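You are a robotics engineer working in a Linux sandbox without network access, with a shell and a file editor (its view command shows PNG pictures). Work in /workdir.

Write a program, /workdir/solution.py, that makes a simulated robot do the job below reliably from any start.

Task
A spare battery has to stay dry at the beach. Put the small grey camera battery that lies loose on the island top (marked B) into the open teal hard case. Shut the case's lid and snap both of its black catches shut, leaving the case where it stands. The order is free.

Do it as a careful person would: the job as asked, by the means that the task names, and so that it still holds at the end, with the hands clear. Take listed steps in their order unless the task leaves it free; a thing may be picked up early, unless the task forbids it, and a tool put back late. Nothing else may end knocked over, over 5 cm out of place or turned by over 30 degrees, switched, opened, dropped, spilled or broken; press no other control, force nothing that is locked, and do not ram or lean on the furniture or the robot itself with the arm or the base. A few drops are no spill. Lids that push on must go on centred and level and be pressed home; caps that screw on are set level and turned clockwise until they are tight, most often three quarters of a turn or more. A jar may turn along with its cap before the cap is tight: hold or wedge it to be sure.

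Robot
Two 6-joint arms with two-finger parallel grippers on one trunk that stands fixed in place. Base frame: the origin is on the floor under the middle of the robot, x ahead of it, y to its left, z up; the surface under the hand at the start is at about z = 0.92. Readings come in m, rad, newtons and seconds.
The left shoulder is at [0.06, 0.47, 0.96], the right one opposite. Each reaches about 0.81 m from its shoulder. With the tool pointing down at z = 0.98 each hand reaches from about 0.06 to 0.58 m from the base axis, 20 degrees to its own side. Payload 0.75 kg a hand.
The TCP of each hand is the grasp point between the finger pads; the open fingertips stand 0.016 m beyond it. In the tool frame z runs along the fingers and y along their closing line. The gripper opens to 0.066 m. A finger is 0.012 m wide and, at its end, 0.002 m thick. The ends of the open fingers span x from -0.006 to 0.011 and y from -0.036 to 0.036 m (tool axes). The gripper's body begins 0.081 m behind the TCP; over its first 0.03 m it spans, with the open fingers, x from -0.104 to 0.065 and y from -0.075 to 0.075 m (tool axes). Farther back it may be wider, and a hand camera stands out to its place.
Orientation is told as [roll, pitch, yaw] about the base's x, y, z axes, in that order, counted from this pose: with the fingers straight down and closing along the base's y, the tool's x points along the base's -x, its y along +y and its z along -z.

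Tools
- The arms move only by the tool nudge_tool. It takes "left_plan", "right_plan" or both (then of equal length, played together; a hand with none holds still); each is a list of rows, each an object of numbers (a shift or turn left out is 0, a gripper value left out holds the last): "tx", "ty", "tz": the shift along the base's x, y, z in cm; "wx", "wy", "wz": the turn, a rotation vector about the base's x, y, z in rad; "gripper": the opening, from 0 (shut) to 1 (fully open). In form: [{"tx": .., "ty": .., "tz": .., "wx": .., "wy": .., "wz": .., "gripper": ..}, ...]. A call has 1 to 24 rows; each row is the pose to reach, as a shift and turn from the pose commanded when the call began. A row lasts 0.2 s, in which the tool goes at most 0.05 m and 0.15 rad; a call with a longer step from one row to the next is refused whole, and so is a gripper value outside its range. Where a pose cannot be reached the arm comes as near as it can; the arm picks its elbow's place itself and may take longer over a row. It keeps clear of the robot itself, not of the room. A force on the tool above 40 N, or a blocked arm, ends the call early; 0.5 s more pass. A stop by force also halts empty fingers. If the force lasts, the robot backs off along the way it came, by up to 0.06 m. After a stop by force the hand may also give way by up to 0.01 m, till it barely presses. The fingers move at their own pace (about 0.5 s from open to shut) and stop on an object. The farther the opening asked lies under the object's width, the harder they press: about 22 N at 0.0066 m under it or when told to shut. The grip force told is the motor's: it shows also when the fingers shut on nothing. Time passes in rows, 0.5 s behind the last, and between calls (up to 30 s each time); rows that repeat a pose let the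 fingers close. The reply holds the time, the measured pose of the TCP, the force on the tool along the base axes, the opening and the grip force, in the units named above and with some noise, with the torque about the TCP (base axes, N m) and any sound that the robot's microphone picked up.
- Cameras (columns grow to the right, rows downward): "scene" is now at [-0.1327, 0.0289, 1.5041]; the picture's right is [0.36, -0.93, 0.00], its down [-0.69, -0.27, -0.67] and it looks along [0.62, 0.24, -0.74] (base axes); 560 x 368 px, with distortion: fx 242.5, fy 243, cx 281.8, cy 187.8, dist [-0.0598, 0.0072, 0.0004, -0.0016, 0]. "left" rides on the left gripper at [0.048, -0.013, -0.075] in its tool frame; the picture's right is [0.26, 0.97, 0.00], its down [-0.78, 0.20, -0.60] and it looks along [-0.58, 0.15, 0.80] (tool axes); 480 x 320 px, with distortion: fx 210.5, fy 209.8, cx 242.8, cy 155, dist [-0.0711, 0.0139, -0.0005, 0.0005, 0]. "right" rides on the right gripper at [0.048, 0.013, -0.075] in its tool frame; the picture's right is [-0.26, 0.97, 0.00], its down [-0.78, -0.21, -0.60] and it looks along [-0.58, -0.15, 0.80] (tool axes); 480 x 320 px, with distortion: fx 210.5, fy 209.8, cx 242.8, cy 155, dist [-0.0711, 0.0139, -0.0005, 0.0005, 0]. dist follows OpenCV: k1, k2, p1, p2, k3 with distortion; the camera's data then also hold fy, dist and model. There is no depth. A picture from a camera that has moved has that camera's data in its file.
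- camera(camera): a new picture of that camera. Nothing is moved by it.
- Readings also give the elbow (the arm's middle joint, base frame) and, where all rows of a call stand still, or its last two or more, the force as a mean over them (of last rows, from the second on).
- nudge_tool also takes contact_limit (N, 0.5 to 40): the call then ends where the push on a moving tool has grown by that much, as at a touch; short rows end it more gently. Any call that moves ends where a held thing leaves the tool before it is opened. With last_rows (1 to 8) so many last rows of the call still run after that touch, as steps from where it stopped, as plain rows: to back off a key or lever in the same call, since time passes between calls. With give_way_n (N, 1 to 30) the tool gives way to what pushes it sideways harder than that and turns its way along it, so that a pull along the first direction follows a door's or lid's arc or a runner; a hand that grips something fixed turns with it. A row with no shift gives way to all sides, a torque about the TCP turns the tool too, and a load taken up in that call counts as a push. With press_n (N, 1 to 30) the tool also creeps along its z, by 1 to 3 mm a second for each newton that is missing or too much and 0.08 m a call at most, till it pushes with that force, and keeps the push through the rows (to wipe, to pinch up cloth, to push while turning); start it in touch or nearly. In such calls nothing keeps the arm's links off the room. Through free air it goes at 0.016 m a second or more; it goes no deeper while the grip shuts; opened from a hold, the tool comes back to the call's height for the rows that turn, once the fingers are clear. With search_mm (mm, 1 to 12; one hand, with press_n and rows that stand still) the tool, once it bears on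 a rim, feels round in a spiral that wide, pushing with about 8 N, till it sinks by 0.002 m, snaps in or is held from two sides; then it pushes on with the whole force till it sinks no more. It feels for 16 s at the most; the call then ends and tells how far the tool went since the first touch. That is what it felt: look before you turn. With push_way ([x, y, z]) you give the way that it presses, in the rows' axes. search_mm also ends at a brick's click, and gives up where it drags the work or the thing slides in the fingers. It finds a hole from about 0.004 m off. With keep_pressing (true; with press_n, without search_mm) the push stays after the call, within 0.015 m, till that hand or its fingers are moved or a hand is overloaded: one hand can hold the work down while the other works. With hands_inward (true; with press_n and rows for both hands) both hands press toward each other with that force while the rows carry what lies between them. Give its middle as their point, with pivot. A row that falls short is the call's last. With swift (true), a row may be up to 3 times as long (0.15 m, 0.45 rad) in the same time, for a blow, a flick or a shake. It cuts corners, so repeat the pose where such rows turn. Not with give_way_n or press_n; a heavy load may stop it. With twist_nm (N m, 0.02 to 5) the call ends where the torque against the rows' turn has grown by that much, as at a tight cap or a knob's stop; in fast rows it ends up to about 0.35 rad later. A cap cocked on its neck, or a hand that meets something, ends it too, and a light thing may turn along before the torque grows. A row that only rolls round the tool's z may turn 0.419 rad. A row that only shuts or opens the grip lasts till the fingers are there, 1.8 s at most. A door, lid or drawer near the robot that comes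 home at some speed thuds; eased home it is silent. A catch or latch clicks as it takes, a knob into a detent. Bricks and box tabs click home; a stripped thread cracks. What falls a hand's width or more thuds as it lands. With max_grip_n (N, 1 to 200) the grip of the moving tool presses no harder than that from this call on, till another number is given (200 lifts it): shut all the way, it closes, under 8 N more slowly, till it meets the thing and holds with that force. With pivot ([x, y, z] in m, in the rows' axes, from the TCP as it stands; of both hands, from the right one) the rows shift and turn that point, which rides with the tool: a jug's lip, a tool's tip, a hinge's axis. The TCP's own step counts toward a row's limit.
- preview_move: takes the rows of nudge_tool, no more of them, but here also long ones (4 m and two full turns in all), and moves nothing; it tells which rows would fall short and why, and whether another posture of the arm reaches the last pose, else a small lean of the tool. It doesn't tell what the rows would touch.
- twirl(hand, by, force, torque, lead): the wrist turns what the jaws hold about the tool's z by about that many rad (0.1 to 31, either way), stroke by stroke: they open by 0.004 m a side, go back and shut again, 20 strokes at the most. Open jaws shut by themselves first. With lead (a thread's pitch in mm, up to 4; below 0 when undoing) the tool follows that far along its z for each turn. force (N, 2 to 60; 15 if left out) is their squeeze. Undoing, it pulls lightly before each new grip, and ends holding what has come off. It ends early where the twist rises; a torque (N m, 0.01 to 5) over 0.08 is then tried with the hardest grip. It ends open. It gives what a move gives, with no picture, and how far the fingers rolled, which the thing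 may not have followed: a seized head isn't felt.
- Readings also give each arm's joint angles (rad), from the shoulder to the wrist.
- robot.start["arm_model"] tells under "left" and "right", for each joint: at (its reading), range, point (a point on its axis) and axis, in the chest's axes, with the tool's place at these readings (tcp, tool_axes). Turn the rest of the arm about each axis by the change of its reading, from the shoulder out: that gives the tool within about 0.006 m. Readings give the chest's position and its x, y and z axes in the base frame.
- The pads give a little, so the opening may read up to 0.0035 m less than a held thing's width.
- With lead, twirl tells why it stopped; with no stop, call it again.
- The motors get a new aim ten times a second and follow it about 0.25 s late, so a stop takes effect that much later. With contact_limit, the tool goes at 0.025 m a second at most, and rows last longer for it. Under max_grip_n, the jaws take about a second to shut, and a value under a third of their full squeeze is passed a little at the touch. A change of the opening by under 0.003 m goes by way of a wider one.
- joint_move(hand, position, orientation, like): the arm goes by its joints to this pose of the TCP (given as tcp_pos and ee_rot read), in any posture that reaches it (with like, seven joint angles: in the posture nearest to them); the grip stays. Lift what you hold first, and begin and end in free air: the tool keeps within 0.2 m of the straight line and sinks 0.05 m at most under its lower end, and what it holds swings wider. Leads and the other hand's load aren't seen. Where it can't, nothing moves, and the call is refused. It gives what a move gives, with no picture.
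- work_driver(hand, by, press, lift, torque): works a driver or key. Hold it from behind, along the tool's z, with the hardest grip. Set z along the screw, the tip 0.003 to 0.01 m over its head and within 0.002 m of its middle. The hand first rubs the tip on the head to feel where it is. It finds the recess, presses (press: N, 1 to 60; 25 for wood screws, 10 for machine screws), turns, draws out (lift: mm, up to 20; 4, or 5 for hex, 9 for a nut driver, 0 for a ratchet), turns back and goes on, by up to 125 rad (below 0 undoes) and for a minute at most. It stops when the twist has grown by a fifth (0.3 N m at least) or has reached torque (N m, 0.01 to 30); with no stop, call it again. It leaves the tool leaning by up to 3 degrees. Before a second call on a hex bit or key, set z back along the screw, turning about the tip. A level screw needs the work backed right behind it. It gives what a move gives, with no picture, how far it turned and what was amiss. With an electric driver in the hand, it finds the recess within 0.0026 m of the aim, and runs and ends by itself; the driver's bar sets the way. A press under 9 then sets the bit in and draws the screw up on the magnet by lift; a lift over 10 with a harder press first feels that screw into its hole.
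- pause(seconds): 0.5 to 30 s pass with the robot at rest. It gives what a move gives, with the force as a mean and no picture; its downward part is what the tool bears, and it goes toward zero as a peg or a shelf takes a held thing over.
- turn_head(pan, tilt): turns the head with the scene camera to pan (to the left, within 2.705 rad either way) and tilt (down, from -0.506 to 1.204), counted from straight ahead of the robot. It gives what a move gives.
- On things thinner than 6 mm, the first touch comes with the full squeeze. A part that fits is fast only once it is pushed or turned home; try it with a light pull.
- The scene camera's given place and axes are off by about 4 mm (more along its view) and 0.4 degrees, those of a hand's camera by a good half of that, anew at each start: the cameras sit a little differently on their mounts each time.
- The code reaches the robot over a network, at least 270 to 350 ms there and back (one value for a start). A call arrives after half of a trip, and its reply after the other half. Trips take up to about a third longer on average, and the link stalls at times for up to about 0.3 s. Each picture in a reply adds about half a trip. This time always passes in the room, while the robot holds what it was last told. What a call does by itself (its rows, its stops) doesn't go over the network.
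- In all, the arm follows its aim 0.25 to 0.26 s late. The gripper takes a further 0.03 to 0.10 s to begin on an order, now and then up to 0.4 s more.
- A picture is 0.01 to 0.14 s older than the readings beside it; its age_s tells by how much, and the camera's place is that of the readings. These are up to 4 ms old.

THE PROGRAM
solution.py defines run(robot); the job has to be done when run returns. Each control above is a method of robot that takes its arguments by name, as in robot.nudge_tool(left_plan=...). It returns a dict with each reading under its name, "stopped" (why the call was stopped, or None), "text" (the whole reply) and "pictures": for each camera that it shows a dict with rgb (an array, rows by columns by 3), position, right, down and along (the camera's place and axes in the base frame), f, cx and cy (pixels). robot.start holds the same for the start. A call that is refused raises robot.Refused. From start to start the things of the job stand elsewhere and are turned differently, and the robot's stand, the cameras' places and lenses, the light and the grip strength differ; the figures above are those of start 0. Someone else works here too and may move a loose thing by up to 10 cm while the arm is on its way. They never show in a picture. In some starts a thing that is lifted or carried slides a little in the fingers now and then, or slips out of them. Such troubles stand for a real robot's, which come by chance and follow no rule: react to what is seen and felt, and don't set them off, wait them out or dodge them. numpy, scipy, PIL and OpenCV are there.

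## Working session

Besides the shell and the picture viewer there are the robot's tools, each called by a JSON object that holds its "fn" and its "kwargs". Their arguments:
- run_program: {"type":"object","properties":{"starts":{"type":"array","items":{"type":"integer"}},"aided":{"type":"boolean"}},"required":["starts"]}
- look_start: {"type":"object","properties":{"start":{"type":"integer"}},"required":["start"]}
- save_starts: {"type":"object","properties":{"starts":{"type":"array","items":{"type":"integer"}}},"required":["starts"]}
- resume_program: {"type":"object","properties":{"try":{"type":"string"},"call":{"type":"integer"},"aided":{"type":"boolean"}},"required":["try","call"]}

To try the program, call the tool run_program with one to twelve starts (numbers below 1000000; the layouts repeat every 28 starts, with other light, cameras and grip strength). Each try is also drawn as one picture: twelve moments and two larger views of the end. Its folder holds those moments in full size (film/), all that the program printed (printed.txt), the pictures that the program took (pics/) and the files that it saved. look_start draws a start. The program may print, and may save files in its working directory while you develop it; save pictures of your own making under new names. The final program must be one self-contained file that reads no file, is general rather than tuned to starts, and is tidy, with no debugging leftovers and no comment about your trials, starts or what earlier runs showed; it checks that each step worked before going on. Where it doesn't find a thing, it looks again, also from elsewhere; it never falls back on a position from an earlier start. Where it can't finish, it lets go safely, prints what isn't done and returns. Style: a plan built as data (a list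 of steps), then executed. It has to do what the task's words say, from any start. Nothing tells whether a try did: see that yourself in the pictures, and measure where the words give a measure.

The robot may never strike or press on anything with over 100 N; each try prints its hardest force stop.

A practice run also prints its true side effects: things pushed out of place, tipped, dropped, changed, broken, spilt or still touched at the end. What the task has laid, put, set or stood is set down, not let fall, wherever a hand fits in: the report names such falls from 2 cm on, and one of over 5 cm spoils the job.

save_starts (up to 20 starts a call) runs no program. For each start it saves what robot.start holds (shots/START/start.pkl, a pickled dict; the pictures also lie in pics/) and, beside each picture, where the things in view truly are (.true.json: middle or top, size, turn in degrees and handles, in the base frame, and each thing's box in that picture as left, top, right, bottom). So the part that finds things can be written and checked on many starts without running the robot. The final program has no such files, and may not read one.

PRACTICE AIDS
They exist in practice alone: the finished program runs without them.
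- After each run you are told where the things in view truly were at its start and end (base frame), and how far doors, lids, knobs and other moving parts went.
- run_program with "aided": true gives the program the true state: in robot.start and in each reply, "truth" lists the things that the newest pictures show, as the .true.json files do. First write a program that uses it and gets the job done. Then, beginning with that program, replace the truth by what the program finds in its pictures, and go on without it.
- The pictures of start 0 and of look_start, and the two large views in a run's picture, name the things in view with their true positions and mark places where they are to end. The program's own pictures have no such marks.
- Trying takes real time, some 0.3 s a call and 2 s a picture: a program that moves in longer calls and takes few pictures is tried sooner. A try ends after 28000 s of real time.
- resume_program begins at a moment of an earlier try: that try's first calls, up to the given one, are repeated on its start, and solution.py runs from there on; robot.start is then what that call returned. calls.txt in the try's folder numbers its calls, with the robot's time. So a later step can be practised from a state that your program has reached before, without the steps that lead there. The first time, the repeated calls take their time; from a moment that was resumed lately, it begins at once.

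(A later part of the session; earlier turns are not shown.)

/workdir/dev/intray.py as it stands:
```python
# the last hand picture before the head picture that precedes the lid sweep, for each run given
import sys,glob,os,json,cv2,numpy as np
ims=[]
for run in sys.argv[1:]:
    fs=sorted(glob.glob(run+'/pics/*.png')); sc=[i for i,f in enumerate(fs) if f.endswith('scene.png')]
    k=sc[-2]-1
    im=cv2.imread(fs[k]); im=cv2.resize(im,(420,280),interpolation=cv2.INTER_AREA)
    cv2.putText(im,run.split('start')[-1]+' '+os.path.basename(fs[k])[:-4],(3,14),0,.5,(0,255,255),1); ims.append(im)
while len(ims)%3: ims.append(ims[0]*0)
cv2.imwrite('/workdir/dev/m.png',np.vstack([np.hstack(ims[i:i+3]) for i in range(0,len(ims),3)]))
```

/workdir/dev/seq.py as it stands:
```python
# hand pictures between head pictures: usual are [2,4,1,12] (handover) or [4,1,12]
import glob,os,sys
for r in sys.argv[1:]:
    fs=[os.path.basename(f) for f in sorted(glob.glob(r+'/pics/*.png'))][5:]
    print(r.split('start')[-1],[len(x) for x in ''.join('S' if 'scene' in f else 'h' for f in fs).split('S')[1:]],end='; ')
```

{"fn": "run_program", "kwargs": {"starts": [25200,25201,25202,25203,25204,25205,25206,25207,25208]}}

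```text
start 25200: the program ran to its end; ended at 233 s after 128 calls; force stops 0; side effects: none; picture: runs/050_start25200/film.png
truly, at the start (base frame, m): camera battery middle [0.345, -0.074, 0.929], turned 77.0 degrees; hard case middle [0.549, 0.234, 0.945], turned 114.0 degrees; hard case lid middle [0.464, 0.197, 1.037], turned to 100.4 degrees (shut 0.0, open 120.0); left case catch middle [0.651, 0.219, 0.948], turned to 80.0 degrees (shut 0.0, open 80.0); right case catch middle [0.607, 0.32, 0.948], turned to 80.0 degrees (shut 0.0, open 80.0); tripod leg middle [0.64, -0.457, 0.95], turned to -0.0 degrees (shut -60.0, open 60.0); tripod leg middle [0.672, -0.442, 0.996], turned to -0.0 degrees (shut -60.0, open 60.0); tripod leg middle [0.705, -0.426, 1.042], turned to -0.0 degrees (shut -60.0, open 60.0); tripod head middle [0.722, -0.434, 1.132], turned to 12.0 degrees (shut -45.0, open 45.0); flexible tripod middle [0.73, -0.422, 1.096], turned -90.0 degrees
truly, at the end (base frame, m): hard case middle [0.55, 0.234, 0.945], turned 113.0 degrees; hard case lid middle [0.546, 0.232, 0.977], turned to -0.0 degrees (shut 0.0, open 120.0); left case catch middle [0.636, 0.211, 0.969], turned to 0.0 degrees (shut 0.0, open 80.0); right case catch middle [0.592, 0.312, 0.969], turned to 0.0 degrees (shut 0.0, open 80.0); wallet middle [0.6, 0.481, 0.929], turned -76.0 degrees; tripod leg middle [0.64, -0.457, 0.95], turned to -0.0 degrees (shut -60.0, open 60.0); tripod leg middle [0.672, -0.442, 0.996], turned to -0.0 degrees (shut -60.0, open 60.0)
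truly, parts that move: hard case lid turns from 0 (shut) to 120 (open) degrees: 100.4 at the start, -0 to 100.4 on the way, -0 at the end; left case catch turns from 0 (shut) to 80 (open) degrees: 80 at the start, 0 to 80 on the way, 0 at the end; right case catch turns from 0 (shut) to 80 (open) degrees: 80 at the start, 0 to 80 on the way, 0 at the end; tripod leg turns from -60 (shut) to 60 (open) degrees: -0 at the start, -0 to -0 on the way, -0 at the end; tripod leg turns from -60 (shut) to 60 (open) degrees: -0 at the start, -0 to -0 on the way, -0 at the end; tripod leg turns from -60 (shut) to 60 (open) degrees: -0 at the start, -0 to -0 on the way, -0 at the end; tripod head turns from -45 (shut) to 45 (open) degrees: 12 at the start, 12 to 12 on the way, 12 at the end; island top drawer slides from 0 (shut) to 380 (open) mm: 0 at the start, 0 to 0 on the way, 0 at the end
The job is done.

start 25201: the program ran to its end; ended at 210 s after 124 calls; force stops 0; side effects: none; picture: runs/050_start25201/film.png
truly, at the start (base frame, m): camera battery middle [0.436, -0.179, 0.929], turned 140.0 degrees; hard case middle [0.346, 0.05, 0.945], turned -69.0 degrees; hard case lid middle [0.433, 0.084, 1.037], turned to 100.4 degrees (shut 0.0, open 120.0); left case catch middle [0.245, 0.069, 0.948], turned to 80.0 degrees (shut 0.0, open 80.0); right case catch middle [0.285, -0.033, 0.948], turned to 80.0 degrees (shut 0.0, open 80.0); wallet middle [0.528, 0.34, 0.929], turned -76.0 degrees; tripod leg middle [0.64, -0.457, 0.95], turned to -0.0 degrees (shut -60.0, open 60.0); tripod leg middle [0.672, -0.442, 0.996], turned to -0.0 degrees (shut -60.0, open 60.0); tripod leg middle [0.705, -0.426, 1.042], turned to -0.0 degrees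 (shut -60.0, open 60.0); tripod head middle [0.722, -0.434, 1.132], turned to 12.0 degrees (shut -45.0, open 45.0); flexible tripod middle [0.73, -0.422, 1.096], turned -90.0 degrees
truly, at the end (base frame, m): hard case middle [0.347, 0.049, 0.945], turned -70.0 degrees; hard case lid middle [0.35, 0.05, 0.977], turned to -0.0 degrees (shut 0.0, open 120.0); left case catch middle [0.262, 0.076, 0.969], turned to 0.0 degrees (shut 0.0, open 80.0); right case catch middle [0.3, -0.027, 0.969], turned to 0.0 degrees (shut 0.0, open 80.0); wallet middle [0.528, 0.34, 0.929], turned -76.0 degrees; tripod leg middle [0.64, -0.457, 0.95], turned to -0.0 degrees (shut -60.0, open 60.0)
truly, parts that move: hard case lid turns from 0 (shut) to 120 (open) degrees: 100.4 at the start, -0 to 100.4 on the way, -0 at the end; left case catch turns from 0 (shut) to 80 (open) degrees: 80 at the start, 0 to 80 on the way, 0 at the end; right case catch turns from 0 (shut) to 80 (open) degrees: 80 at the start, 0 to 80 on the way, 0 at the end; tripod leg turns from -60 (shut) to 60 (open) degrees: -0 at the start, -0 to -0 on the way, -0 at the end; tripod leg turns from -60 (shut) to 60 (open) degrees: -0 at the start, -0 to -0 on the way, -0 at the end; tripod leg turns from -60 (shut) to 60 (open) degrees: -0 at the start, -0 to -0 on the way, -0 at the end; tripod head turns from -45 (shut) to 45 (open) degrees: 12 at the start, 12 to 12 on the way, 12 at the end; tripod leg turns from -60 (shut) to 60 (open) degrees: 0 at the start, 0 to 0 on the way, 0 at the end
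The job is done.

start 25202: the program ran to its end; ended at 274 s after 152 calls; force stops 0; side effects: none; picture: runs/050_start25202/film.png
truly, at the start (base frame, m): camera battery middle [0.496, -0.09, 0.929], turned -138.0 degrees; hard case middle [0.433, 0.17, 0.945], turned -79.0 degrees; hard case lid middle [0.524, 0.188, 1.037], turned to 100.4 degrees (shut 0.0, open 120.0); left case catch middle [0.336, 0.207, 0.948], turned to 80.0 degrees (shut 0.0, open 80.0); right case catch middle [0.357, 0.099, 0.948], turned to 80.0 degrees (shut 0.0, open 80.0); tripod leg middle [0.64, -0.457, 0.95], turned to -0.0 degrees (shut -60.0, open 60.0); tripod leg middle [0.672, -0.442, 0.996], turned to -0.0 degrees (shut -60.0, open 60.0); tripod leg middle [0.705, -0.426, 1.042], turned to -0.0 degrees (shut -60.0, open 60.0); tripod head middle [0.722, -0.434, 1.132], turned to 12.0 degrees (shut -45.0, open 45.0); flexible tripod middle [0.73, -0.422, 1.096], turned -90.0 degrees
truly, at the end (base frame, m): hard case middle [0.433, 0.169, 0.945], turned -79.0 degrees; hard case lid middle [0.437, 0.169, 0.977], turned to -0.0 degrees (shut 0.0, open 120.0); left case catch middle [0.353, 0.209, 0.969], turned to 0.0 degrees (shut 0.0, open 80.0); right case catch middle [0.375, 0.101, 0.969], turned to 0.0 degrees (shut 0.0, open 80.0); wallet middle [0.6, 0.383, 0.929], turned -76.0 degrees; tripod leg middle [0.64, -0.457, 0.95], turned to -0.0 degrees (shut -60.0, open 60.0); tripod leg middle [0.672, -0.442, 0.996], turned to -0.0 degrees (shut -60.0, open 60.0)
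truly, parts that move: hard case lid turns from 0 (shut) to 120 (open) degrees: 100.4 at the start, -0 to 100.5 on the way, -0 at the end; left case catch turns from 0 (shut) to 80 (open) degrees: 80 at the start, 0 to 80 on the way, 0 at the end; right case catch turns from 0 (shut) to 80 (open) degrees: 80 at the start, 0 to 80 on the way, 0 at the end; tripod leg turns from -60 (shut) to 60 (open) degrees: -0 at the start, -0 to -0 on the way, -0 at the end; tripod leg turns from -60 (shut) to 60 (open) degrees: -0 at the start, -0 to -0 on the way, -0 at the end; tripod leg turns from -60 (shut) to 60 (open) degrees: -0 at the start, -0 to -0 on the way, -0 at the end; tripod head turns from -45 (shut) to 45 (open) degrees: 12 at the start, 12 to 12 on the way, 12 at the end; tripod leg turns from -60 (shut) to 60 (open) degrees: 0 at the start, 0 to 0 on the way, 0 at the end
The job is done.

start 25203: the program ran to its end; ended at 254 s after 144 calls; force stops 0; side effects: none; picture: runs/050_start25203/film.png
truly, at the start (base frame, m): camera battery middle [0.433, -0.231, 0.929], turned -12.0 degrees; hard case middle [0.398, -0.041, 0.945], turned 106.0 degrees; hard case lid middle [0.309, -0.066, 1.037], turned to 100.4 degrees (shut 0.0, open 120.0); left case catch middle [0.497, -0.069, 0.948], turned to 80.0 degrees (shut 0.0, open 80.0); right case catch middle [0.467, 0.036, 0.948], turned to 80.0 degrees (shut 0.0, open 80.0); wallet middle [0.554, 0.19, 0.929], turned -76.0 degrees
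truly, at the end (base frame, m): hard case middle [0.402, -0.042, 0.945], turned 106.0 degrees; hard case lid middle [0.398, -0.043, 0.977], turned to -0.0 degrees (shut 0.0, open 120.0); left case catch middle [0.485, -0.075, 0.969], turned to 0.0 degrees (shut 0.0, open 80.0); right case catch middle [0.454, 0.031, 0.969], turned to 0.0 degrees (shut 0.0, open 80.0)
truly, parts that move: hard case lid turns from 0 (shut) to 120 (open) degrees: 100.4 at the start, -0 to 100.4 on the way, -0 at the end; left case catch turns from 0 (shut) to 80 (open) degrees: 80 at the start, 0 to 80 on the way, 0 at the end; right case catch turns from 0 (shut) to 80 (open) degrees: 80 at the start, 0 to 80 on the way, 0 at the end; island top drawer slides from 0 (shut) to 380 (open) mm: 0 at the start, 0 to 0 on the way, 0 at the end; tripod leg turns from -60 (shut) to 60 (open) degrees: 0 at the start, 0 to 0 on the way, 0 at the end; tripod leg turns from -60 (shut) to 60 (open) degrees: 0 at the start, 0 to 0 on the way, 0 at the end; tripod leg turns from -60 (shut) to 60 (open) degrees: -0 at the start, -0 to -0 on the way, -0 at the end; short lens zoom ring turns from 0 (shut) to 80 (open) degrees: 0 at the start, 0 to 0 on the way, 0 at the end
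The job is done.

start 25204: the program ran to its end; ended at 216 s after 124 calls; force stops 0; side effects: none; picture: runs/050_start25204/film.png
truly, at the start (base frame, m): camera battery middle [0.467, -0.003, 0.929], turned 52.0 degrees; hard case middle [0.519, 0.248, 0.945], turned -51.0 degrees; hard case lid middle [0.592, 0.306, 1.037], turned to 100.4 degrees (shut 0.0, open 120.0); left case catch middle [0.416, 0.236, 0.948], turned to 80.0 degrees (shut 0.0, open 80.0); right case catch middle [0.485, 0.15, 0.948], turned to 80.0 degrees (shut 0.0, open 80.0)
truly, at the end (base frame, m): hard case middle [0.521, 0.246, 0.945], turned -51.0 degrees; hard case lid middle [0.524, 0.248, 0.977], turned to -0.0 degrees (shut 0.0, open 120.0); left case catch middle [0.432, 0.245, 0.969], turned to 0.0 degrees (shut 0.0, open 80.0); right case catch middle [0.501, 0.159, 0.969], turned to 0.0 degrees (shut 0.0, open 80.0)
truly, parts that move: hard case lid turns from 0 (shut) to 120 (open) degrees: 100.4 at the start, -0 to 100.4 on the way, -0 at the end; left case catch turns from 0 (shut) to 80 (open) degrees: 80 at the start, 0 to 80 on the way, 0 at the end; right case catch turns from 0 (shut) to 80 (open) degrees: 80 at the start, 0 to 80 on the way, 0 at the end; island top drawer slides from 0 (shut) to 380 (open) mm: 0 at the start, 0 to 0 on the way, 0 at the end; tripod leg turns from -60 (shut) to 60 (open) degrees: 0 at the start, 0 to 0 on the way, 0 at the end; tripod leg turns from -60 (shut) to 60 (open) degrees: -0 at the start, -0 to -0 on the way, -0 at the end; tripod leg turns from -60 (shut) to 60 (open) degrees: -0 at the start, -0 to -0 on the way, -0 at the end; tripod leg turns from -60 (shut) to 60 (open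) degrees: -0 at the start, -0 to -0 on the way, -0 at the end
The job is done.

start 25205: the program ran to its end; ended at 299 s after 165 calls; force stops 0; side effects: none; picture: runs/050_start25205/film.png
truly, at the start (base frame, m): camera battery middle [0.603, -0.029, 0.929], turned 82.0 degrees; hard case middle [0.383, 0.118, 0.945], turned -125.0 degrees; hard case lid middle [0.459, 0.065, 1.037], turned to 100.4 degrees (shut 0.0, open 120.0); left case catch middle [0.342, 0.213, 0.948], turned to 80.0 degrees (shut 0.0, open 80.0); right case catch middle [0.279, 0.123, 0.948], turned to 80.0 degrees (shut 0.0, open 80.0); tripod leg middle [0.64, -0.457, 0.95], turned to -0.0 degrees (shut -60.0, open 60.0); tripod leg middle [0.672, -0.442, 0.996], turned to -0.0 degrees (shut -60.0, open 60.0); tripod leg middle [0.705, -0.426, 1.042], turned to -0.0 degrees (shut -60.0, open 60.0); tripod head middle [0.722, -0.434, 1.132], turned to 12.0 degrees (shut -45.0, open 45.0); flexible tripod middle [0.73, -0.422, 1.096], turned -90.0 degrees
truly, at the end (base frame, m): hard case middle [0.384, 0.113, 0.945], turned -125.0 degrees; hard case lid middle [0.387, 0.111, 0.977], turned to -0.0 degrees (shut 0.0, open 120.0); left case catch middle [0.358, 0.199, 0.969], turned to 0.0 degrees (shut 0.0, open 80.0); right case catch middle [0.295, 0.108, 0.969], turned to 0.0 degrees (shut 0.0, open 80.0); wallet middle [0.6, 0.456, 0.929], turned -76.0 degrees; tripod leg middle [0.64, -0.457, 0.95], turned to -0.0 degrees (shut -60.0, open 60.0); tripod leg middle [0.672, -0.442, 0.996], turned to -0.0 degrees (shut -60.0, open 60.0)
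truly, parts that move: hard case lid turns from 0 (shut) to 120 (open) degrees: 100.4 at the start, -0 to 100.4 on the way, -0 at the end; left case catch turns from 0 (shut) to 80 (open) degrees: 80 at the start, 0 to 80 on the way, 0 at the end; right case catch turns from 0 (shut) to 80 (open) degrees: 80 at the start, 0 to 80 on the way, 0 at the end; tripod leg turns from -60 (shut) to 60 (open) degrees: -0 at the start, -0 to -0 on the way, -0 at the end; tripod leg turns from -60 (shut) to 60 (open) degrees: -0 at the start, -0 to -0 on the way, -0 at the end; tripod leg turns from -60 (shut) to 60 (open) degrees: -0 at the start, -0 to -0 on the way, -0 at the end; tripod head turns from -45 (shut) to 45 (open) degrees: 12 at the start, 12 to 12 on the way, 12 at the end; island top drawer slides from 0 (shut) to 380 (open) mm: 0 at the start, 0 to 0 on the way, 0 at the end
Trying to put the battery into the case: the battery lies too far from where it was expected.
The job is done.

start 25206: the program ran to its end; ended at 273 s after 152 calls; force stops 0; side effects: none; picture: runs/050_start25206/film.png
truly, at the start (base frame, m): camera battery middle [0.541, -0.222, 0.929], turned -59.0 degrees; hard case middle [0.457, 0.015, 0.945], turned -145.0 degrees; hard case lid middle [0.51, -0.061, 1.037], turned to 100.4 degrees (shut 0.0, open 120.0); left case catch middle [0.452, 0.119, 0.948], turned to 80.0 degrees (shut 0.0, open 80.0); right case catch middle [0.362, 0.056, 0.948], turned to 80.0 degrees (shut 0.0, open 80.0); tripod leg middle [0.64, -0.357, 0.95], turned to -0.0 degrees (shut -60.0, open 60.0); tripod leg middle [0.672, -0.342, 0.996], turned to -0.0 degrees (shut -60.0, open 60.0); wallet middle [0.6, 0.27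, 0.929], turned -76.0 degrees; tripod head middle [0.722, -0.334, 1.132], turned to 12.0 degrees (shut -45.0, open 45.0); tripod leg middle [0.705, -0.326, 1.042], turned to -0.0 degrees (shut -60.0, open 60.0)
truly, at the end (base frame, m): hard case middle [0.455, 0.018, 0.945], turned -146.0 degrees; hard case lid middle [0.457, 0.015, 0.977], turned to -0.0 degrees (shut 0.0, open 120.0); left case catch middle [0.46, 0.107, 0.969], turned to 0.0 degrees (shut 0.0, open 80.0); right case catch middle [0.37, 0.045, 0.969], turned to 0.0 degrees (shut 0.0, open 80.0)
truly, parts that move: hard case lid turns from 0 (shut) to 120 (open) degrees: 100.4 at the start, -0 to 100.5 on the way, -0 at the end; left case catch turns from 0 (shut) to 80 (open) degrees: 80 at the start, 0 to 80 on the way, 0 at the end; right case catch turns from 0 (shut) to 80 (open) degrees: 80 at the start, -0 to 80 on the way, 0 at the end; tripod leg turns from -60 (shut) to 60 (open) degrees: -0 at the start, -0 to -0 on the way, -0 at the end; tripod leg turns from -60 (shut) to 60 (open) degrees: -0 at the start, -0 to -0 on the way, -0 at the end; tripod head turns from -45 (shut) to 45 (open) degrees: 12 at the start, 12 to 12 on the way, 12 at the end; tripod leg turns from -60 (shut) to 60 (open) degrees: -0 at the start, -0 to -0 on the way, -0 at the end; tripod leg turns from -60 (shut) to 60 (open) degrees: -0 at the start, -0 to -0 on the way, -0 at the end
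The job is done.

start 25207: the program ran to its end; ended at 256 s after 145 calls; force stops 0; side effects: none; picture: runs/050_start25207/film.png
truly, at the start (base frame, m): camera battery middle [0.57, 0.033, 0.929], turned -34.0 degrees; hard case middle [0.502, 0.197, 0.945], turned -155.0 degrees; hard case lid middle [0.542, 0.113, 1.037], turned to 100.4 degrees (shut 0.0, open 120.0); left case catch middle [0.514, 0.299, 0.948], turned to 80.0 degrees (shut 0.0, open 80.0); right case catch middle [0.415, 0.252, 0.948], turned to 80.0 degrees (shut 0.0, open 80.0)
truly, at the end (base frame, m): hard case middle [0.506, 0.195, 0.945], turned -155.0 degrees; hard case lid middle [0.507, 0.192, 0.977], turned to -0.0 degrees (shut 0.0, open 120.0); left case catch middle [0.526, 0.282, 0.969], turned to 0.0 degrees (shut 0.0, open 80.0); right case catch middle [0.426, 0.236, 0.969], turned to 0.0 degrees (shut 0.0, open 80.0)
truly, parts that move: hard case lid turns from 0 (shut) to 120 (open) degrees: 100.4 at the start, -0 to 100.4 on the way, -0 at the end; left case catch turns from 0 (shut) to 80 (open) degrees: 80 at the start, 0 to 80 on the way, 0 at the end; right case catch turns from 0 (shut) to 80 (open) degrees: 80 at the start, 0 to 80 on the way, 0 at the end; island top drawer slides from 0 (shut) to 380 (open) mm: 0 at the start, 0 to 0 on the way, 0 at the end; tripod leg turns from -60 (shut) to 60 (open) degrees: 0 at the start, 0 to 0 on the way, 0 at the end; tripod leg turns from -60 (shut) to 60 (open) degrees: -0 at the start, -0 to -0 on the way, -0 at the end; tripod leg turns from -60 (shut) to 60 (open) degrees: 0 at the start, 0 to 0 on the way, 0 at the end
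The job is done.

start 25208: the program ran to its end; ended at 277 s after 152 calls; force stops 0; side effects: none; picture: runs/050_start25208/film.png
truly, at the start (base frame, m): camera battery middle [0.43, -0.166, 0.929], turned 157.0 degrees; hard case middle [0.429, 0.059, 0.945], turned 168.0 degrees; hard case lid middle [0.41, -0.032, 1.037], turned to 100.4 degrees (shut 0.0, open 120.0); left case catch middle [0.501, 0.133, 0.948], turned to 80.0 degrees (shut 0.0, open 80.0); right case catch middle [0.394, 0.156, 0.948], turned to 80.0 degrees (shut 0.0, open 80.0); tripod leg middle [0.64, -0.557, 0.95], turned to -0.0 degrees (shut -60.0, open 60.0); tripod leg middle [0.672, -0.542, 0.996], turned to -0.0 degrees (shut -60.0, open 60.0); wallet middle [0.6, 0.279, 0.929], turned -76.0 degrees; tripod leg middle [0.705, -0.526, 1.042], turned to -0.0 degrees (shut -60.0, open 60.0); tripod head middle [0.722, -0.534, 1.132], turned to 12.0 degrees (shut -45.0, open 45.0); flexible tripod middle [0.73, -0.522, 1.096], turned -90.0 degrees; tripod leg middle [0.732, -0.485, 1.046], turned to -0.0 degrees (shut -60.0, open 60.0)
truly, at the end (base frame, m): hard case middle [0.432, 0.057, 0.945], turned 167.0 degrees; hard case lid middle [0.432, 0.053, 0.977], turned to -0.0 degrees (shut 0.0, open 120.0); left case catch middle [0.502, 0.113, 0.969], turned to 0.0 degrees (shut 0.0, open 80.0); right case catch middle [0.395, 0.137, 0.969], turned to 0.0 degrees (shut 0.0, open 80.0); tripod leg middle [0.64, -0.557, 0.95], turned to -0.0 degrees (shut -60.0, open 60.0); tripod leg middle [0.672, -0.542, 0.996], turned to -0.0 degrees (shut -60.0, open 60.0)
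truly, parts that move: hard case lid turns from 0 (shut) to 120 (open) degrees: 100.4 at the start, -0 to 100.4 on the way, -0 at the end; left case catch turns from 0 (shut) to 80 (open) degrees: 80 at the start, 0 to 80 on the way, 0 at the end; right case catch turns from 0 (shut) to 80 (open) degrees: 80 at the start, 0 to 80 on the way, 0 at the end; tripod leg turns from -60 (shut) to 60 (open) degrees: -0 at the start, -0 to -0 on the way, -0 at the end; tripod leg turns from -60 (shut) to 60 (open) degrees: -0 at the start, -0 to -0 on the way, -0 at the end; tripod leg turns from -60 (shut) to 60 (open) degrees: -0 at the start, -0 to -0 on the way, -0 at the end; tripod head turns from -45 (shut) to 45 (open) degrees: 12 at the start, 12 to 12 on the way, 12 at the end; tripod leg turns from -60 (shut) to 60 (open) degrees: -0 at the start, -0 to -0 on the way, -0 at the end
The job is done.
```

```bash
cd /workdir; python3 dev/seq.py runs/050_start* | cut -c1-160; python3 dev/intray.py runs/050_start* && cp dev/m.png dev/m050.png
```

```text
25200 [4, 1, 12]; 25201 [4, 1, 12]; 25202 [2, 4, 1, 12]; 25203 [4, 1, 15]; 25204 [4, 1, 12]; 25205 [4, 2, 4, 1, 12]; 25206 [2, 4, 1, 12]; 25207 [2, 4, 1, 12]; 2
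```

View /workdir/dev/m050.png

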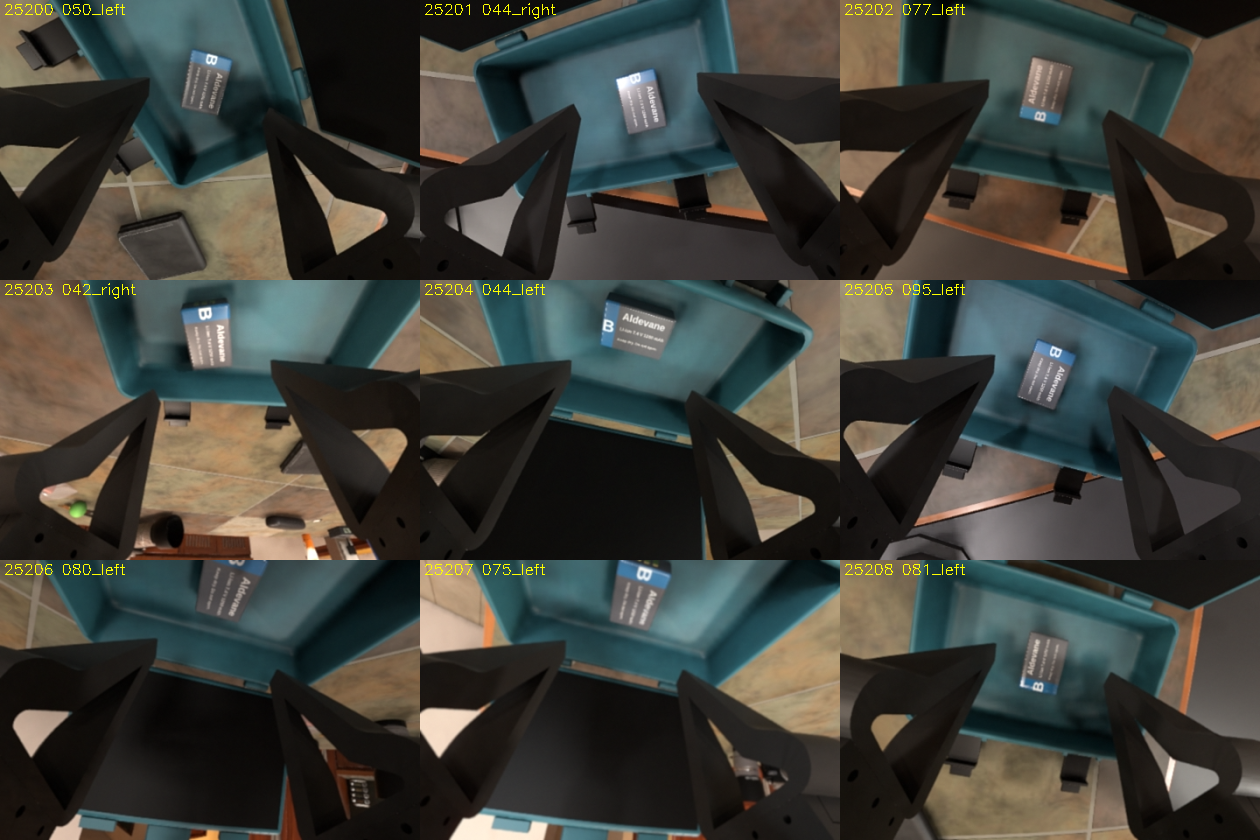

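{"fn": "run_program", "kwargs": {"starts": [25209,25210,25211,25212,25213,25215,25216,25217,25218]}}

```text
start 25209: the program ran to its end; ended at 200 s after 123 calls; force stops 0; side effects: none; picture: runs/051_start25209/film.png
truly, at the start (base frame, m): camera battery middle [0.621, -0.312, 0.929], turned 14.0 degrees; hard case middle [0.457, 0.016, 0.945], turned 4.0 degrees; hard case lid middle [0.451, 0.108, 1.037], turned to 100.4 degrees (shut 0.0, open 120.0); left case catch middle [0.409, -0.076, 0.948], turned to 80.0 degrees (shut 0.0, open 80.0); right case catch middle [0.519, -0.068, 0.948], turned to 80.0 degrees (shut 0.0, open 80.0)
truly, at the end (base frame, m): hard case middle [0.459, 0.013, 0.945], turned 4.0 degrees; hard case lid middle [0.459, 0.017, 0.977], turned to -0.0 degrees (shut 0.0, open 120.0); left case catch middle [0.409, -0.061, 0.969], turned to 0.0 degrees (shut 0.0, open 80.0); right case catch middle [0.518, -0.053, 0.969], turned to 0.1 degrees (shut 0.0, open 80.0)
truly, parts that move: hard case lid turns from 0 (shut) to 120 (open) degrees: 100.4 at the start, -0 to 100.4 on the way, -0 at the end; left case catch turns from 0 (shut) to 80 (open) degrees: 80 at the start, 0 to 80 on the way, 0 at the end; right case catch turns from 0 (shut) to 80 (open) degrees: 80 at the start, 0.1 to 80 on the way, 0.1 at the end; tripod leg turns from -60 (shut) to 60 (open) degrees: 0 at the start, 0 to 0 on the way, 0 at the end; island top drawer slides from 0 (shut) to 380 (open) mm: 0 at the start, 0 to 0 on the way, 0 at the end; tripod leg turns from -60 (shut) to 60 (open) degrees: -0 at the start, -0 to -0 on the way, -0 at the end; tripod leg turns from -60 (shut) to 60 (open) degrees: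 -0 at the start, -0 to -0 on the way, -0 at the end; tripod leg turns from -60 (shut) to 60 (open) degrees: -0 at the start, -0 to -0 on the way, -0 at the end
The job is done.

start 25210: the program ran to its end; ended at 242 s after 130 calls; force stops 0; side effects: none; picture: runs/051_start25210/film.png
truly, at the start (base frame, m): camera battery middle [0.518, -0.318, 0.929], turned 66.0 degrees; hard case middle [0.504, -0.08, 0.945], turned -63.0 degrees; hard case lid middle [0.586, -0.039, 1.037], turned to 100.4 degrees (shut 0.0, open 120.0); left case catch middle [0.4, -0.071, 0.948], turned to 80.0 degrees (shut 0.0, open 80.0); right case catch middle [0.45, -0.169, 0.948], turned to 80.0 degrees (shut 0.0, open 80.0); wallet middle [0.53, 0.19, 0.929], turned -76.0 degrees
truly, at the end (base frame, m): hard case middle [0.504, -0.08, 0.945], turned -63.0 degrees; hard case lid middle [0.507, -0.078, 0.977], turned to -0.0 degrees (shut 0.0, open 120.0); left case catch middle [0.416, -0.062, 0.969], turned to 0.1 degrees (shut 0.0, open 80.0); right case catch middle [0.466, -0.16, 0.969], turned to 0.0 degrees (shut 0.0, open 80.0)
truly, parts that move: hard case lid turns from 0 (shut) to 120 (open) degrees: 100.4 at the start, -0 to 100.4 on the way, -0 at the end; left case catch turns from 0 (shut) to 80 (open) degrees: 80 at the start, 0.1 to 80 on the way, 0.1 at the end; right case catch turns from 0 (shut) to 80 (open) degrees: 80 at the start, 0 to 80 on the way, 0 at the end; tripod leg turns from -60 (shut) to 60 (open) degrees: 0 at the start, 0 to 0 on the way, 0 at the end; tripod leg turns from -60 (shut) to 60 (open) degrees: -0 at the start, -0 to -0 on the way, -0 at the end; tripod leg turns from -60 (shut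) to 60 (open) degrees: -0 at the start, -0 to -0 on the way, -0 at the end; tripod leg turns from -60 (shut) to 60 (open) degrees: -0 at the start, -0 to -0 on the way, -0 at the end; tripod leg turns from -60 (shut) to 60 (open) degrees: -0 at the start, -0 to -0 on the way, -0 at the end
The job is done.

start 25211: the program ran to its end; ended at 266 s after 152 calls; force stops 0; side effects: none; picture: runs/051_start25211/film.png
truly, at the start (base frame, m): camera battery middle [0.525, -0.139, 0.929], turned 144.0 degrees; hard case middle [0.422, 0.129, 0.945], turned 151.0 degrees; hard case lid middle [0.377, 0.048, 1.037], turned to 100.4 degrees (shut 0.0, open 120.0); left case catch middle [0.513, 0.179, 0.948], turned to 80.0 degrees (shut 0.0, open 80.0); right case catch middle [0.417, 0.233, 0.948], turned to 80.0 degrees (shut 0.0, open 80.0)
truly, at the end (base frame, m): hard case middle [0.424, 0.126, 0.945], turned 151.0 degrees; hard case lid middle [0.422, 0.123, 0.977], turned to -0.0 degrees (shut 0.0, open 120.0); left case catch middle [0.506, 0.161, 0.969], turned to 0.1 degrees (shut 0.0, open 80.0); right case catch middle [0.41, 0.215, 0.969], turned to 0.0 degrees (shut 0.0, open 80.0); wallet middle [0.6, 0.395, 0.929], turned -76.0 degrees
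truly, parts that move: hard case lid turns from 0 (shut) to 120 (open) degrees: 100.4 at the start, -0 to 100.5 on the way, -0 at the end; left case catch turns from 0 (shut) to 80 (open) degrees: 80 at the start, 0.1 to 80 on the way, 0.1 at the end; right case catch turns from 0 (shut) to 80 (open) degrees: 80 at the start, 0 to 80 on the way, 0 at the end; tripod leg turns from -60 (shut) to 60 (open) degrees: -0 at the start, -0 to -0 on the way, -0 at the end; tripod leg turns from -60 (shut) to 60 (open) degrees: -0 at the start, -0 to -0 on the way, -0 at the end; tripod leg turns from -60 (shut) to 60 (open) degrees: -0 at the start, -0 to -0 on the way, -0 at the end; tripod leg turns from -60 (shut) to 60 (open) degrees: -0 at the start, -0 to -0 on the way, -0 at the end; tripod leg turns from -60 (shut) to 60 (open) degrees: -0 at the start, -0 to -0 on the way, -0 at the end
The job is done.

start 25212: the program ran to its end; ended at 228 s after 129 calls; force stops 0; side effects: none; picture: runs/051_start25212/film.png
truly, at the start (base frame, m): camera battery middle [0.565, -0.343, 0.929], turned 72.0 degrees; hard case middle [0.42, -0.053, 0.945], turned 114.0 degrees; hard case lid middle [0.335, -0.09, 1.037], turned to 100.4 degrees (shut 0.0, open 120.0); left case catch middle [0.522, -0.068, 0.948], turned to 80.0 degrees (shut 0.0, open 80.0); right case catch middle [0.478, 0.033, 0.948], turned to 80.0 degrees (shut 0.0, open 80.0); tripod leg middle [0.69, -0.407, 0.95], turned to -0.0 degrees (shut -60.0, open 60.0)
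truly, at the end (base frame, m): hard case middle [0.421, -0.053, 0.945], turned 113.0 degrees; hard case lid middle [0.417, -0.055, 0.977], turned to -0.0 degrees (shut 0.0, open 120.0); left case catch middle [0.507, -0.076, 0.969], turned to 0.1 degrees (shut 0.0, open 80.0); right case catch middle [0.464, 0.025, 0.969], turned to 0.0 degrees (shut 0.0, open 80.0)
truly, parts that move: hard case lid turns from 0 (shut) to 120 (open) degrees: 100.4 at the start, -0 to 100.4 on the way, -0 at the end; left case catch turns from 0 (shut) to 80 (open) degrees: 80 at the start, 0.1 to 80 on the way, 0.1 at the end; right case catch turns from 0 (shut) to 80 (open) degrees: 80 at the start, 0 to 80 on the way, 0 at the end; tripod leg turns from -60 (shut) to 60 (open) degrees: -0 at the start, -0 to -0 on the way, 0 at the end; tripod leg turns from -60 (shut) to 60 (open) degrees: -0 at the start, -0 to -0 on the way, -0 at the end; tripod leg turns from -60 (shut) to 60 (open) degrees: -0 at the start, -0 to -0 on the way, -0 at the end; tripod leg turns from -60 (shut) to 60 (open) degrees: -0 at the start, -0 to -0 on the way, -0 at the end; tripod leg turns from -60 (shut) to 60 (open) degrees: -0 at the start, -0 to -0 on the way, -0 at the end
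The job is done.

start 25213: the program ran to its end; ended at 277 s after 150 calls; force stops 0; side effects: none; picture: runs/051_start25213/film.png
truly, at the start (base frame, m): camera battery middle [0.555, -0.078, 0.929], turned -115.0 degrees; hard case middle [0.502, 0.122, 0.945], turned -74.0 degrees; hard case lid middle [0.591, 0.147, 1.037], turned to 100.4 degrees (shut 0.0, open 120.0); left case catch middle [0.403, 0.151, 0.948], turned to 80.0 degrees (shut 0.0, open 80.0); right case catch middle [0.433, 0.045, 0.948], turned to 80.0 degrees (shut 0.0, open 80.0); wallet middle [0.583, 0.44, 0.929], turned -76.0 degrees
truly, at the end (base frame, m): hard case middle [0.502, 0.12, 0.945], turned -74.0 degrees; hard case lid middle [0.506, 0.121, 0.977], turned to -0.0 degrees (shut 0.0, open 120.0); left case catch middle [0.42, 0.154, 0.969], turned to 0.0 degrees (shut 0.0, open 80.0); right case catch middle [0.45, 0.048, 0.969], turned to 0.0 degrees (shut 0.0, open 80.0); wallet middle [0.583, 0.44, 0.929], turned -76.0 degrees
truly, parts that move: hard case lid turns from 0 (shut) to 120 (open) degrees: 100.4 at the start, -0 to 100.4 on the way, -0 at the end; left case catch turns from 0 (shut) to 80 (open) degrees: 80 at the start, 0 to 80 on the way, 0 at the end; right case catch turns from 0 (shut) to 80 (open) degrees: 80 at the start, 0 to 80 on the way, 0 at the end; tripod leg turns from -60 (shut) to 60 (open) degrees: -0 at the start, -0 to -0 on the way, -0 at the end; tripod leg turns from -60 (shut) to 60 (open) degrees: 0 at the start, 0 to 0 on the way, 0 at the end; tripod leg turns from -60 (shut) to 60 (open) degrees: -0 at the start, -0 to -0 on the way, -0 at the end; tripod leg turns from -60 (shut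) to 60 (open) degrees: -0 at the start, -0 to -0 on the way, -0 at the end; tripod leg turns from -60 (shut) to 60 (open) degrees: -0 at the start, -0 to -0 on the way, -0 at the end
The job is done.

start 25215: the program ran to its end; ended at 277 s after 155 calls; force stops 0; side effects: none; picture: runs/051_start25215/film.png
truly, at the start (base frame, m): camera battery middle [0.52, -0.23, 0.929], turned 145.0 degrees; hard case middle [0.587, 0.166, 0.945], turned -140.0 degrees; hard case lid middle [0.646, 0.095, 1.037], turned to 100.4 degrees (shut 0.0, open 120.0); left case catch middle [0.572, 0.268, 0.948], turned to 80.0 degrees (shut 0.0, open 80.0); right case catch middle [0.488, 0.198, 0.948], turned to 80.0 degrees (shut 0.0, open 80.0); tripod leg middle [0.69, -0.407, 0.95], turned to -0.0 degrees (shut -60.0, open 60.0)
truly, at the end (base frame, m): hard case middle [0.586, 0.168, 0.945], turned -141.0 degrees; hard case lid middle [0.588, 0.165, 0.977], turned to -0.0 degrees (shut 0.0, open 120.0); left case catch middle [0.584, 0.257, 0.969], turned to 0.0 degrees (shut 0.0, open 80.0); right case catch middle [0.499, 0.187, 0.969], turned to 0.0 degrees (shut 0.0, open 80.0)
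truly, parts that move: hard case lid turns from 0 (shut) to 120 (open) degrees: 100.4 at the start, -0 to 100.4 on the way, -0 at the end; left case catch turns from 0 (shut) to 80 (open) degrees: 80 at the start, 0 to 80 on the way, 0 at the end; right case catch turns from 0 (shut) to 80 (open) degrees: 80 at the start, 0 to 80 on the way, 0 at the end; tripod leg turns from -60 (shut) to 60 (open) degrees: -0 at the start, -0 to -0 on the way, 0 at the end; tripod leg turns from -60 (shut) to 60 (open) degrees: -0 at the start, -0 to -0 on the way, -0 at the end; tripod leg turns from -60 (shut) to 60 (open) degrees: -0 at the start, -0 to -0 on the way, -0 at the end; tripod leg turns from -60 (shut) to 60 (open) degrees: 0 at the start, 0 to 0 on the way, 0 at the end; tripod leg turns from -60 (shut) to 60 (open) degrees: -0 at the start, -0 to -0 on the way, -0 at the end
The job is done.

start 25216: the program ran to its end; ended at 263 s after 146 calls; force stops 0; side effects: none; picture: runs/051_start25216/film.png
truly, at the start (base frame, m): camera battery middle [0.504, -0.106, 0.929], turned 108.0 degrees; hard case middle [0.511, 0.274, 0.945], turned -33.0 degrees; hard case lid middle [0.562, 0.352, 1.037], turned to 100.4 degrees (shut 0.0, open 120.0); left case catch middle [0.417, 0.23, 0.948], turned to 80.0 degrees (shut 0.0, open 80.0); right case catch middle [0.509, 0.17, 0.948], turned to 80.0 degrees (shut 0.0, open 80.0)
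truly, at the end (base frame, m): hard case middle [0.514, 0.273, 0.945], turned -33.0 degrees; hard case lid middle [0.516, 0.276, 0.977], turned to -0.0 degrees (shut 0.0, open 120.0); left case catch middle [0.43, 0.245, 0.969], turned to 0.0 degrees (shut 0.0, open 80.0); right case catch middle [0.522, 0.184, 0.969], turned to 0.0 degrees (shut 0.0, open 80.0)
truly, parts that move: hard case lid turns from 0 (shut) to 120 (open) degrees: 100.4 at the start, -0 to 100.5 on the way, -0 at the end; left case catch turns from 0 (shut) to 80 (open) degrees: 80 at the start, 0 to 80 on the way, 0 at the end; right case catch turns from 0 (shut) to 80 (open) degrees: 80 at the start, 0 to 80 on the way, 0 at the end; tripod leg turns from -60 (shut) to 60 (open) degrees: 0 at the start, 0 to 0 on the way, 0 at the end; tripod leg turns from -60 (shut) to 60 (open) degrees: -0 at the start, -0 to -0 on the way, -0 at the end; tripod leg turns from -60 (shut) to 60 (open) degrees: -0 at the start, -0 to -0 on the way, -0 at the end; tripod leg turns from -60 (shut) to 60 (open) degrees: -0 at the start, -0 to -0 on the way, -0 at the end; tripod leg turns from -60 (shut) to 60 (open) degrees: -0 at the start, -0 to -0 on the way, -0 at the end
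The job is done.

start 25217: the program ran to its end; ended at 224 s after 126 calls; force stops 0; side effects: none; picture: runs/051_start25217/film.png
truly, at the start (base frame, m): camera battery middle [0.495, -0.086, 0.929], turned -44.0 degrees; hard case middle [0.533, 0.221, 0.945], turned -1.0 degrees; hard case lid middle [0.534, 0.314, 1.037], turned to 100.4 degrees (shut 0.0, open 120.0); left case catch middle [0.477, 0.134, 0.948], turned to 80.0 degrees (shut 0.0, open 80.0); right case catch middle [0.587, 0.133, 0.948], turned to 80.0 degrees (shut 0.0, open 80.0)
truly, at the end (base frame, m): hard case middle [0.537, 0.218, 0.945], turned 0.0 degrees; hard case lid middle [0.537, 0.221, 0.977], turned to -0.0 degrees (shut 0.0, open 120.0); left case catch middle [0.482, 0.147, 0.969], turned to 0.0 degrees (shut 0.0, open 80.0); right case catch middle [0.592, 0.148, 0.969], turned to 0.1 degrees (shut 0.0, open 80.0); wallet middle [0.543, 0.49, 0.929], turned -76.0 degrees
truly, parts that move: hard case lid turns from 0 (shut) to 120 (open) degrees: 100.4 at the start, -0 to 100.4 on the way, -0 at the end; left case catch turns from 0 (shut) to 80 (open) degrees: 80 at the start, 0 to 80 on the way, 0 at the end; right case catch turns from 0 (shut) to 80 (open) degrees: 80 at the start, 0.1 to 80 on the way, 0.1 at the end; island top drawer slides from 0 (shut) to 380 (open) mm: 0 at the start, 0 to 0 on the way, 0 at the end; tripod leg turns from -60 (shut) to 60 (open) degrees: 0 at the start, 0 to 0 on the way, 0 at the end; tripod leg turns from -60 (shut) to 60 (open) degrees: -0 at the start, -0 to -0 on the way, -0 at the end; tripod leg turns from -60 (shut) to 60 (open) degrees: -0 at the start, -0 to -0 on the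 way, -0 at the end; tripod leg turns from -60 (shut) to 60 (open) degrees: -0 at the start, -0 to -0 on the way, -0 at the end
The job is done.

start 25218: the program ran to its end; ended at 219 s after 128 calls; force stops 0; side effects: none; picture: runs/051_start25218/film.png
truly, at the start (base frame, m): camera battery middle [0.483, -0.208, 0.929], turned -140.0 degrees; hard case middle [0.413, 0.065, 0.945], turned -69.0 degrees; hard case lid middle [0.5, 0.099, 1.037], turned to 100.4 degrees (shut 0.0, open 120.0); left case catch middle [0.312, 0.084, 0.948], turned to 80.0 degrees (shut 0.0, open 80.0); right case catch middle [0.352, -0.018, 0.948], turned to 80.0 degrees (shut 0.0, open 80.0); wallet middle [0.6, 0.4, 0.929], turned -76.0 degrees; tripod leg middle [0.64, -0.357, 0.95], turned to -0.0 degrees (shut -60.0, open 60.0); tripod leg middle [0.672, -0.342, 0.996], turned to -0.0 degrees (shut -60.0, open 60.0); tripod head middle [0.722, -0.334, 1.132], turned to 12.0 degrees (shut -45.0, open 45.0); tripod leg middle [0.705, -0.326, 1.042], turned to -0.0 degrees (shut -60.0, open 60.0)
truly, at the end (base frame, m): hard case middle [0.413, 0.065, 0.945], turned -68.0 degrees; hard case lid middle [0.417, 0.066, 0.977], turned to -0.0 degrees (shut 0.0, open 120.0); left case catch middle [0.327, 0.09, 0.969], turned to 0.1 degrees (shut 0.0, open 80.0); right case catch middle [0.368, -0.012, 0.969], turned to 0.0 degrees (shut 0.0, open 80.0); wallet middle [0.6, 0.4, 0.929], turned -76.0 degrees
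truly, parts that move: hard case lid turns from 0 (shut) to 120 (open) degrees: 100.4 at the start, -0 to 100.4 on the way, -0 at the end; left case catch turns from 0 (shut) to 80 (open) degrees: 80 at the start, 0.1 to 80 on the way, 0.1 at the end; right case catch turns from 0 (shut) to 80 (open) degrees: 80 at the start, 0 to 80 on the way, 0 at the end; tripod leg turns from -60 (shut) to 60 (open) degrees: -0 at the start, -0 to -0 on the way, -0 at the end; tripod leg turns from -60 (shut) to 60 (open) degrees: -0 at the start, -0 to -0 on the way, -0 at the end; tripod head turns from -45 (shut) to 45 (open) degrees: 12 at the start, 12 to 12 on the way, 12 at the end; tripod leg turns from -60 (shut) to 60 (open) degrees: -0 at the start, -0 to -0 on the way, -0 at the end; tripod leg turns from -60 (shut) to 60 (open) degrees: 0 at the start, 0 to 0 on the way, 0 at the end
The job is done.
```

```bash
cd /workdir; python3 dev/seq.py runs/050_start* runs/051_start* | fold -w 200; python3 dev/intray.py runs/051_start* && cp dev/m.png dev/m051.png
```

```text
25200 [4, 1, 12]; 25201 [4, 1, 12]; 25202 [2, 4, 1, 12]; 25203 [4, 1, 15]; 25204 [4, 1, 12]; 25205 [4, 2, 4, 1, 12]; 25206 [2, 4, 1, 12]; 25207 [2, 4, 1, 12]; 25208 [2, 4, 1, 12]; 25209 [4, 1, 12]; 25
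210 [4, 1, 12]; 25211 [2, 4, 1, 12]; 25212 [4, 1, 12]; 25213 [2, 4, 1, 12]; 25215 [2, 4, 1, 12]; 25216 [2, 4, 1, 12]; 25217 [4, 1, 12]; 25218 [4, 1, 12]; 
```

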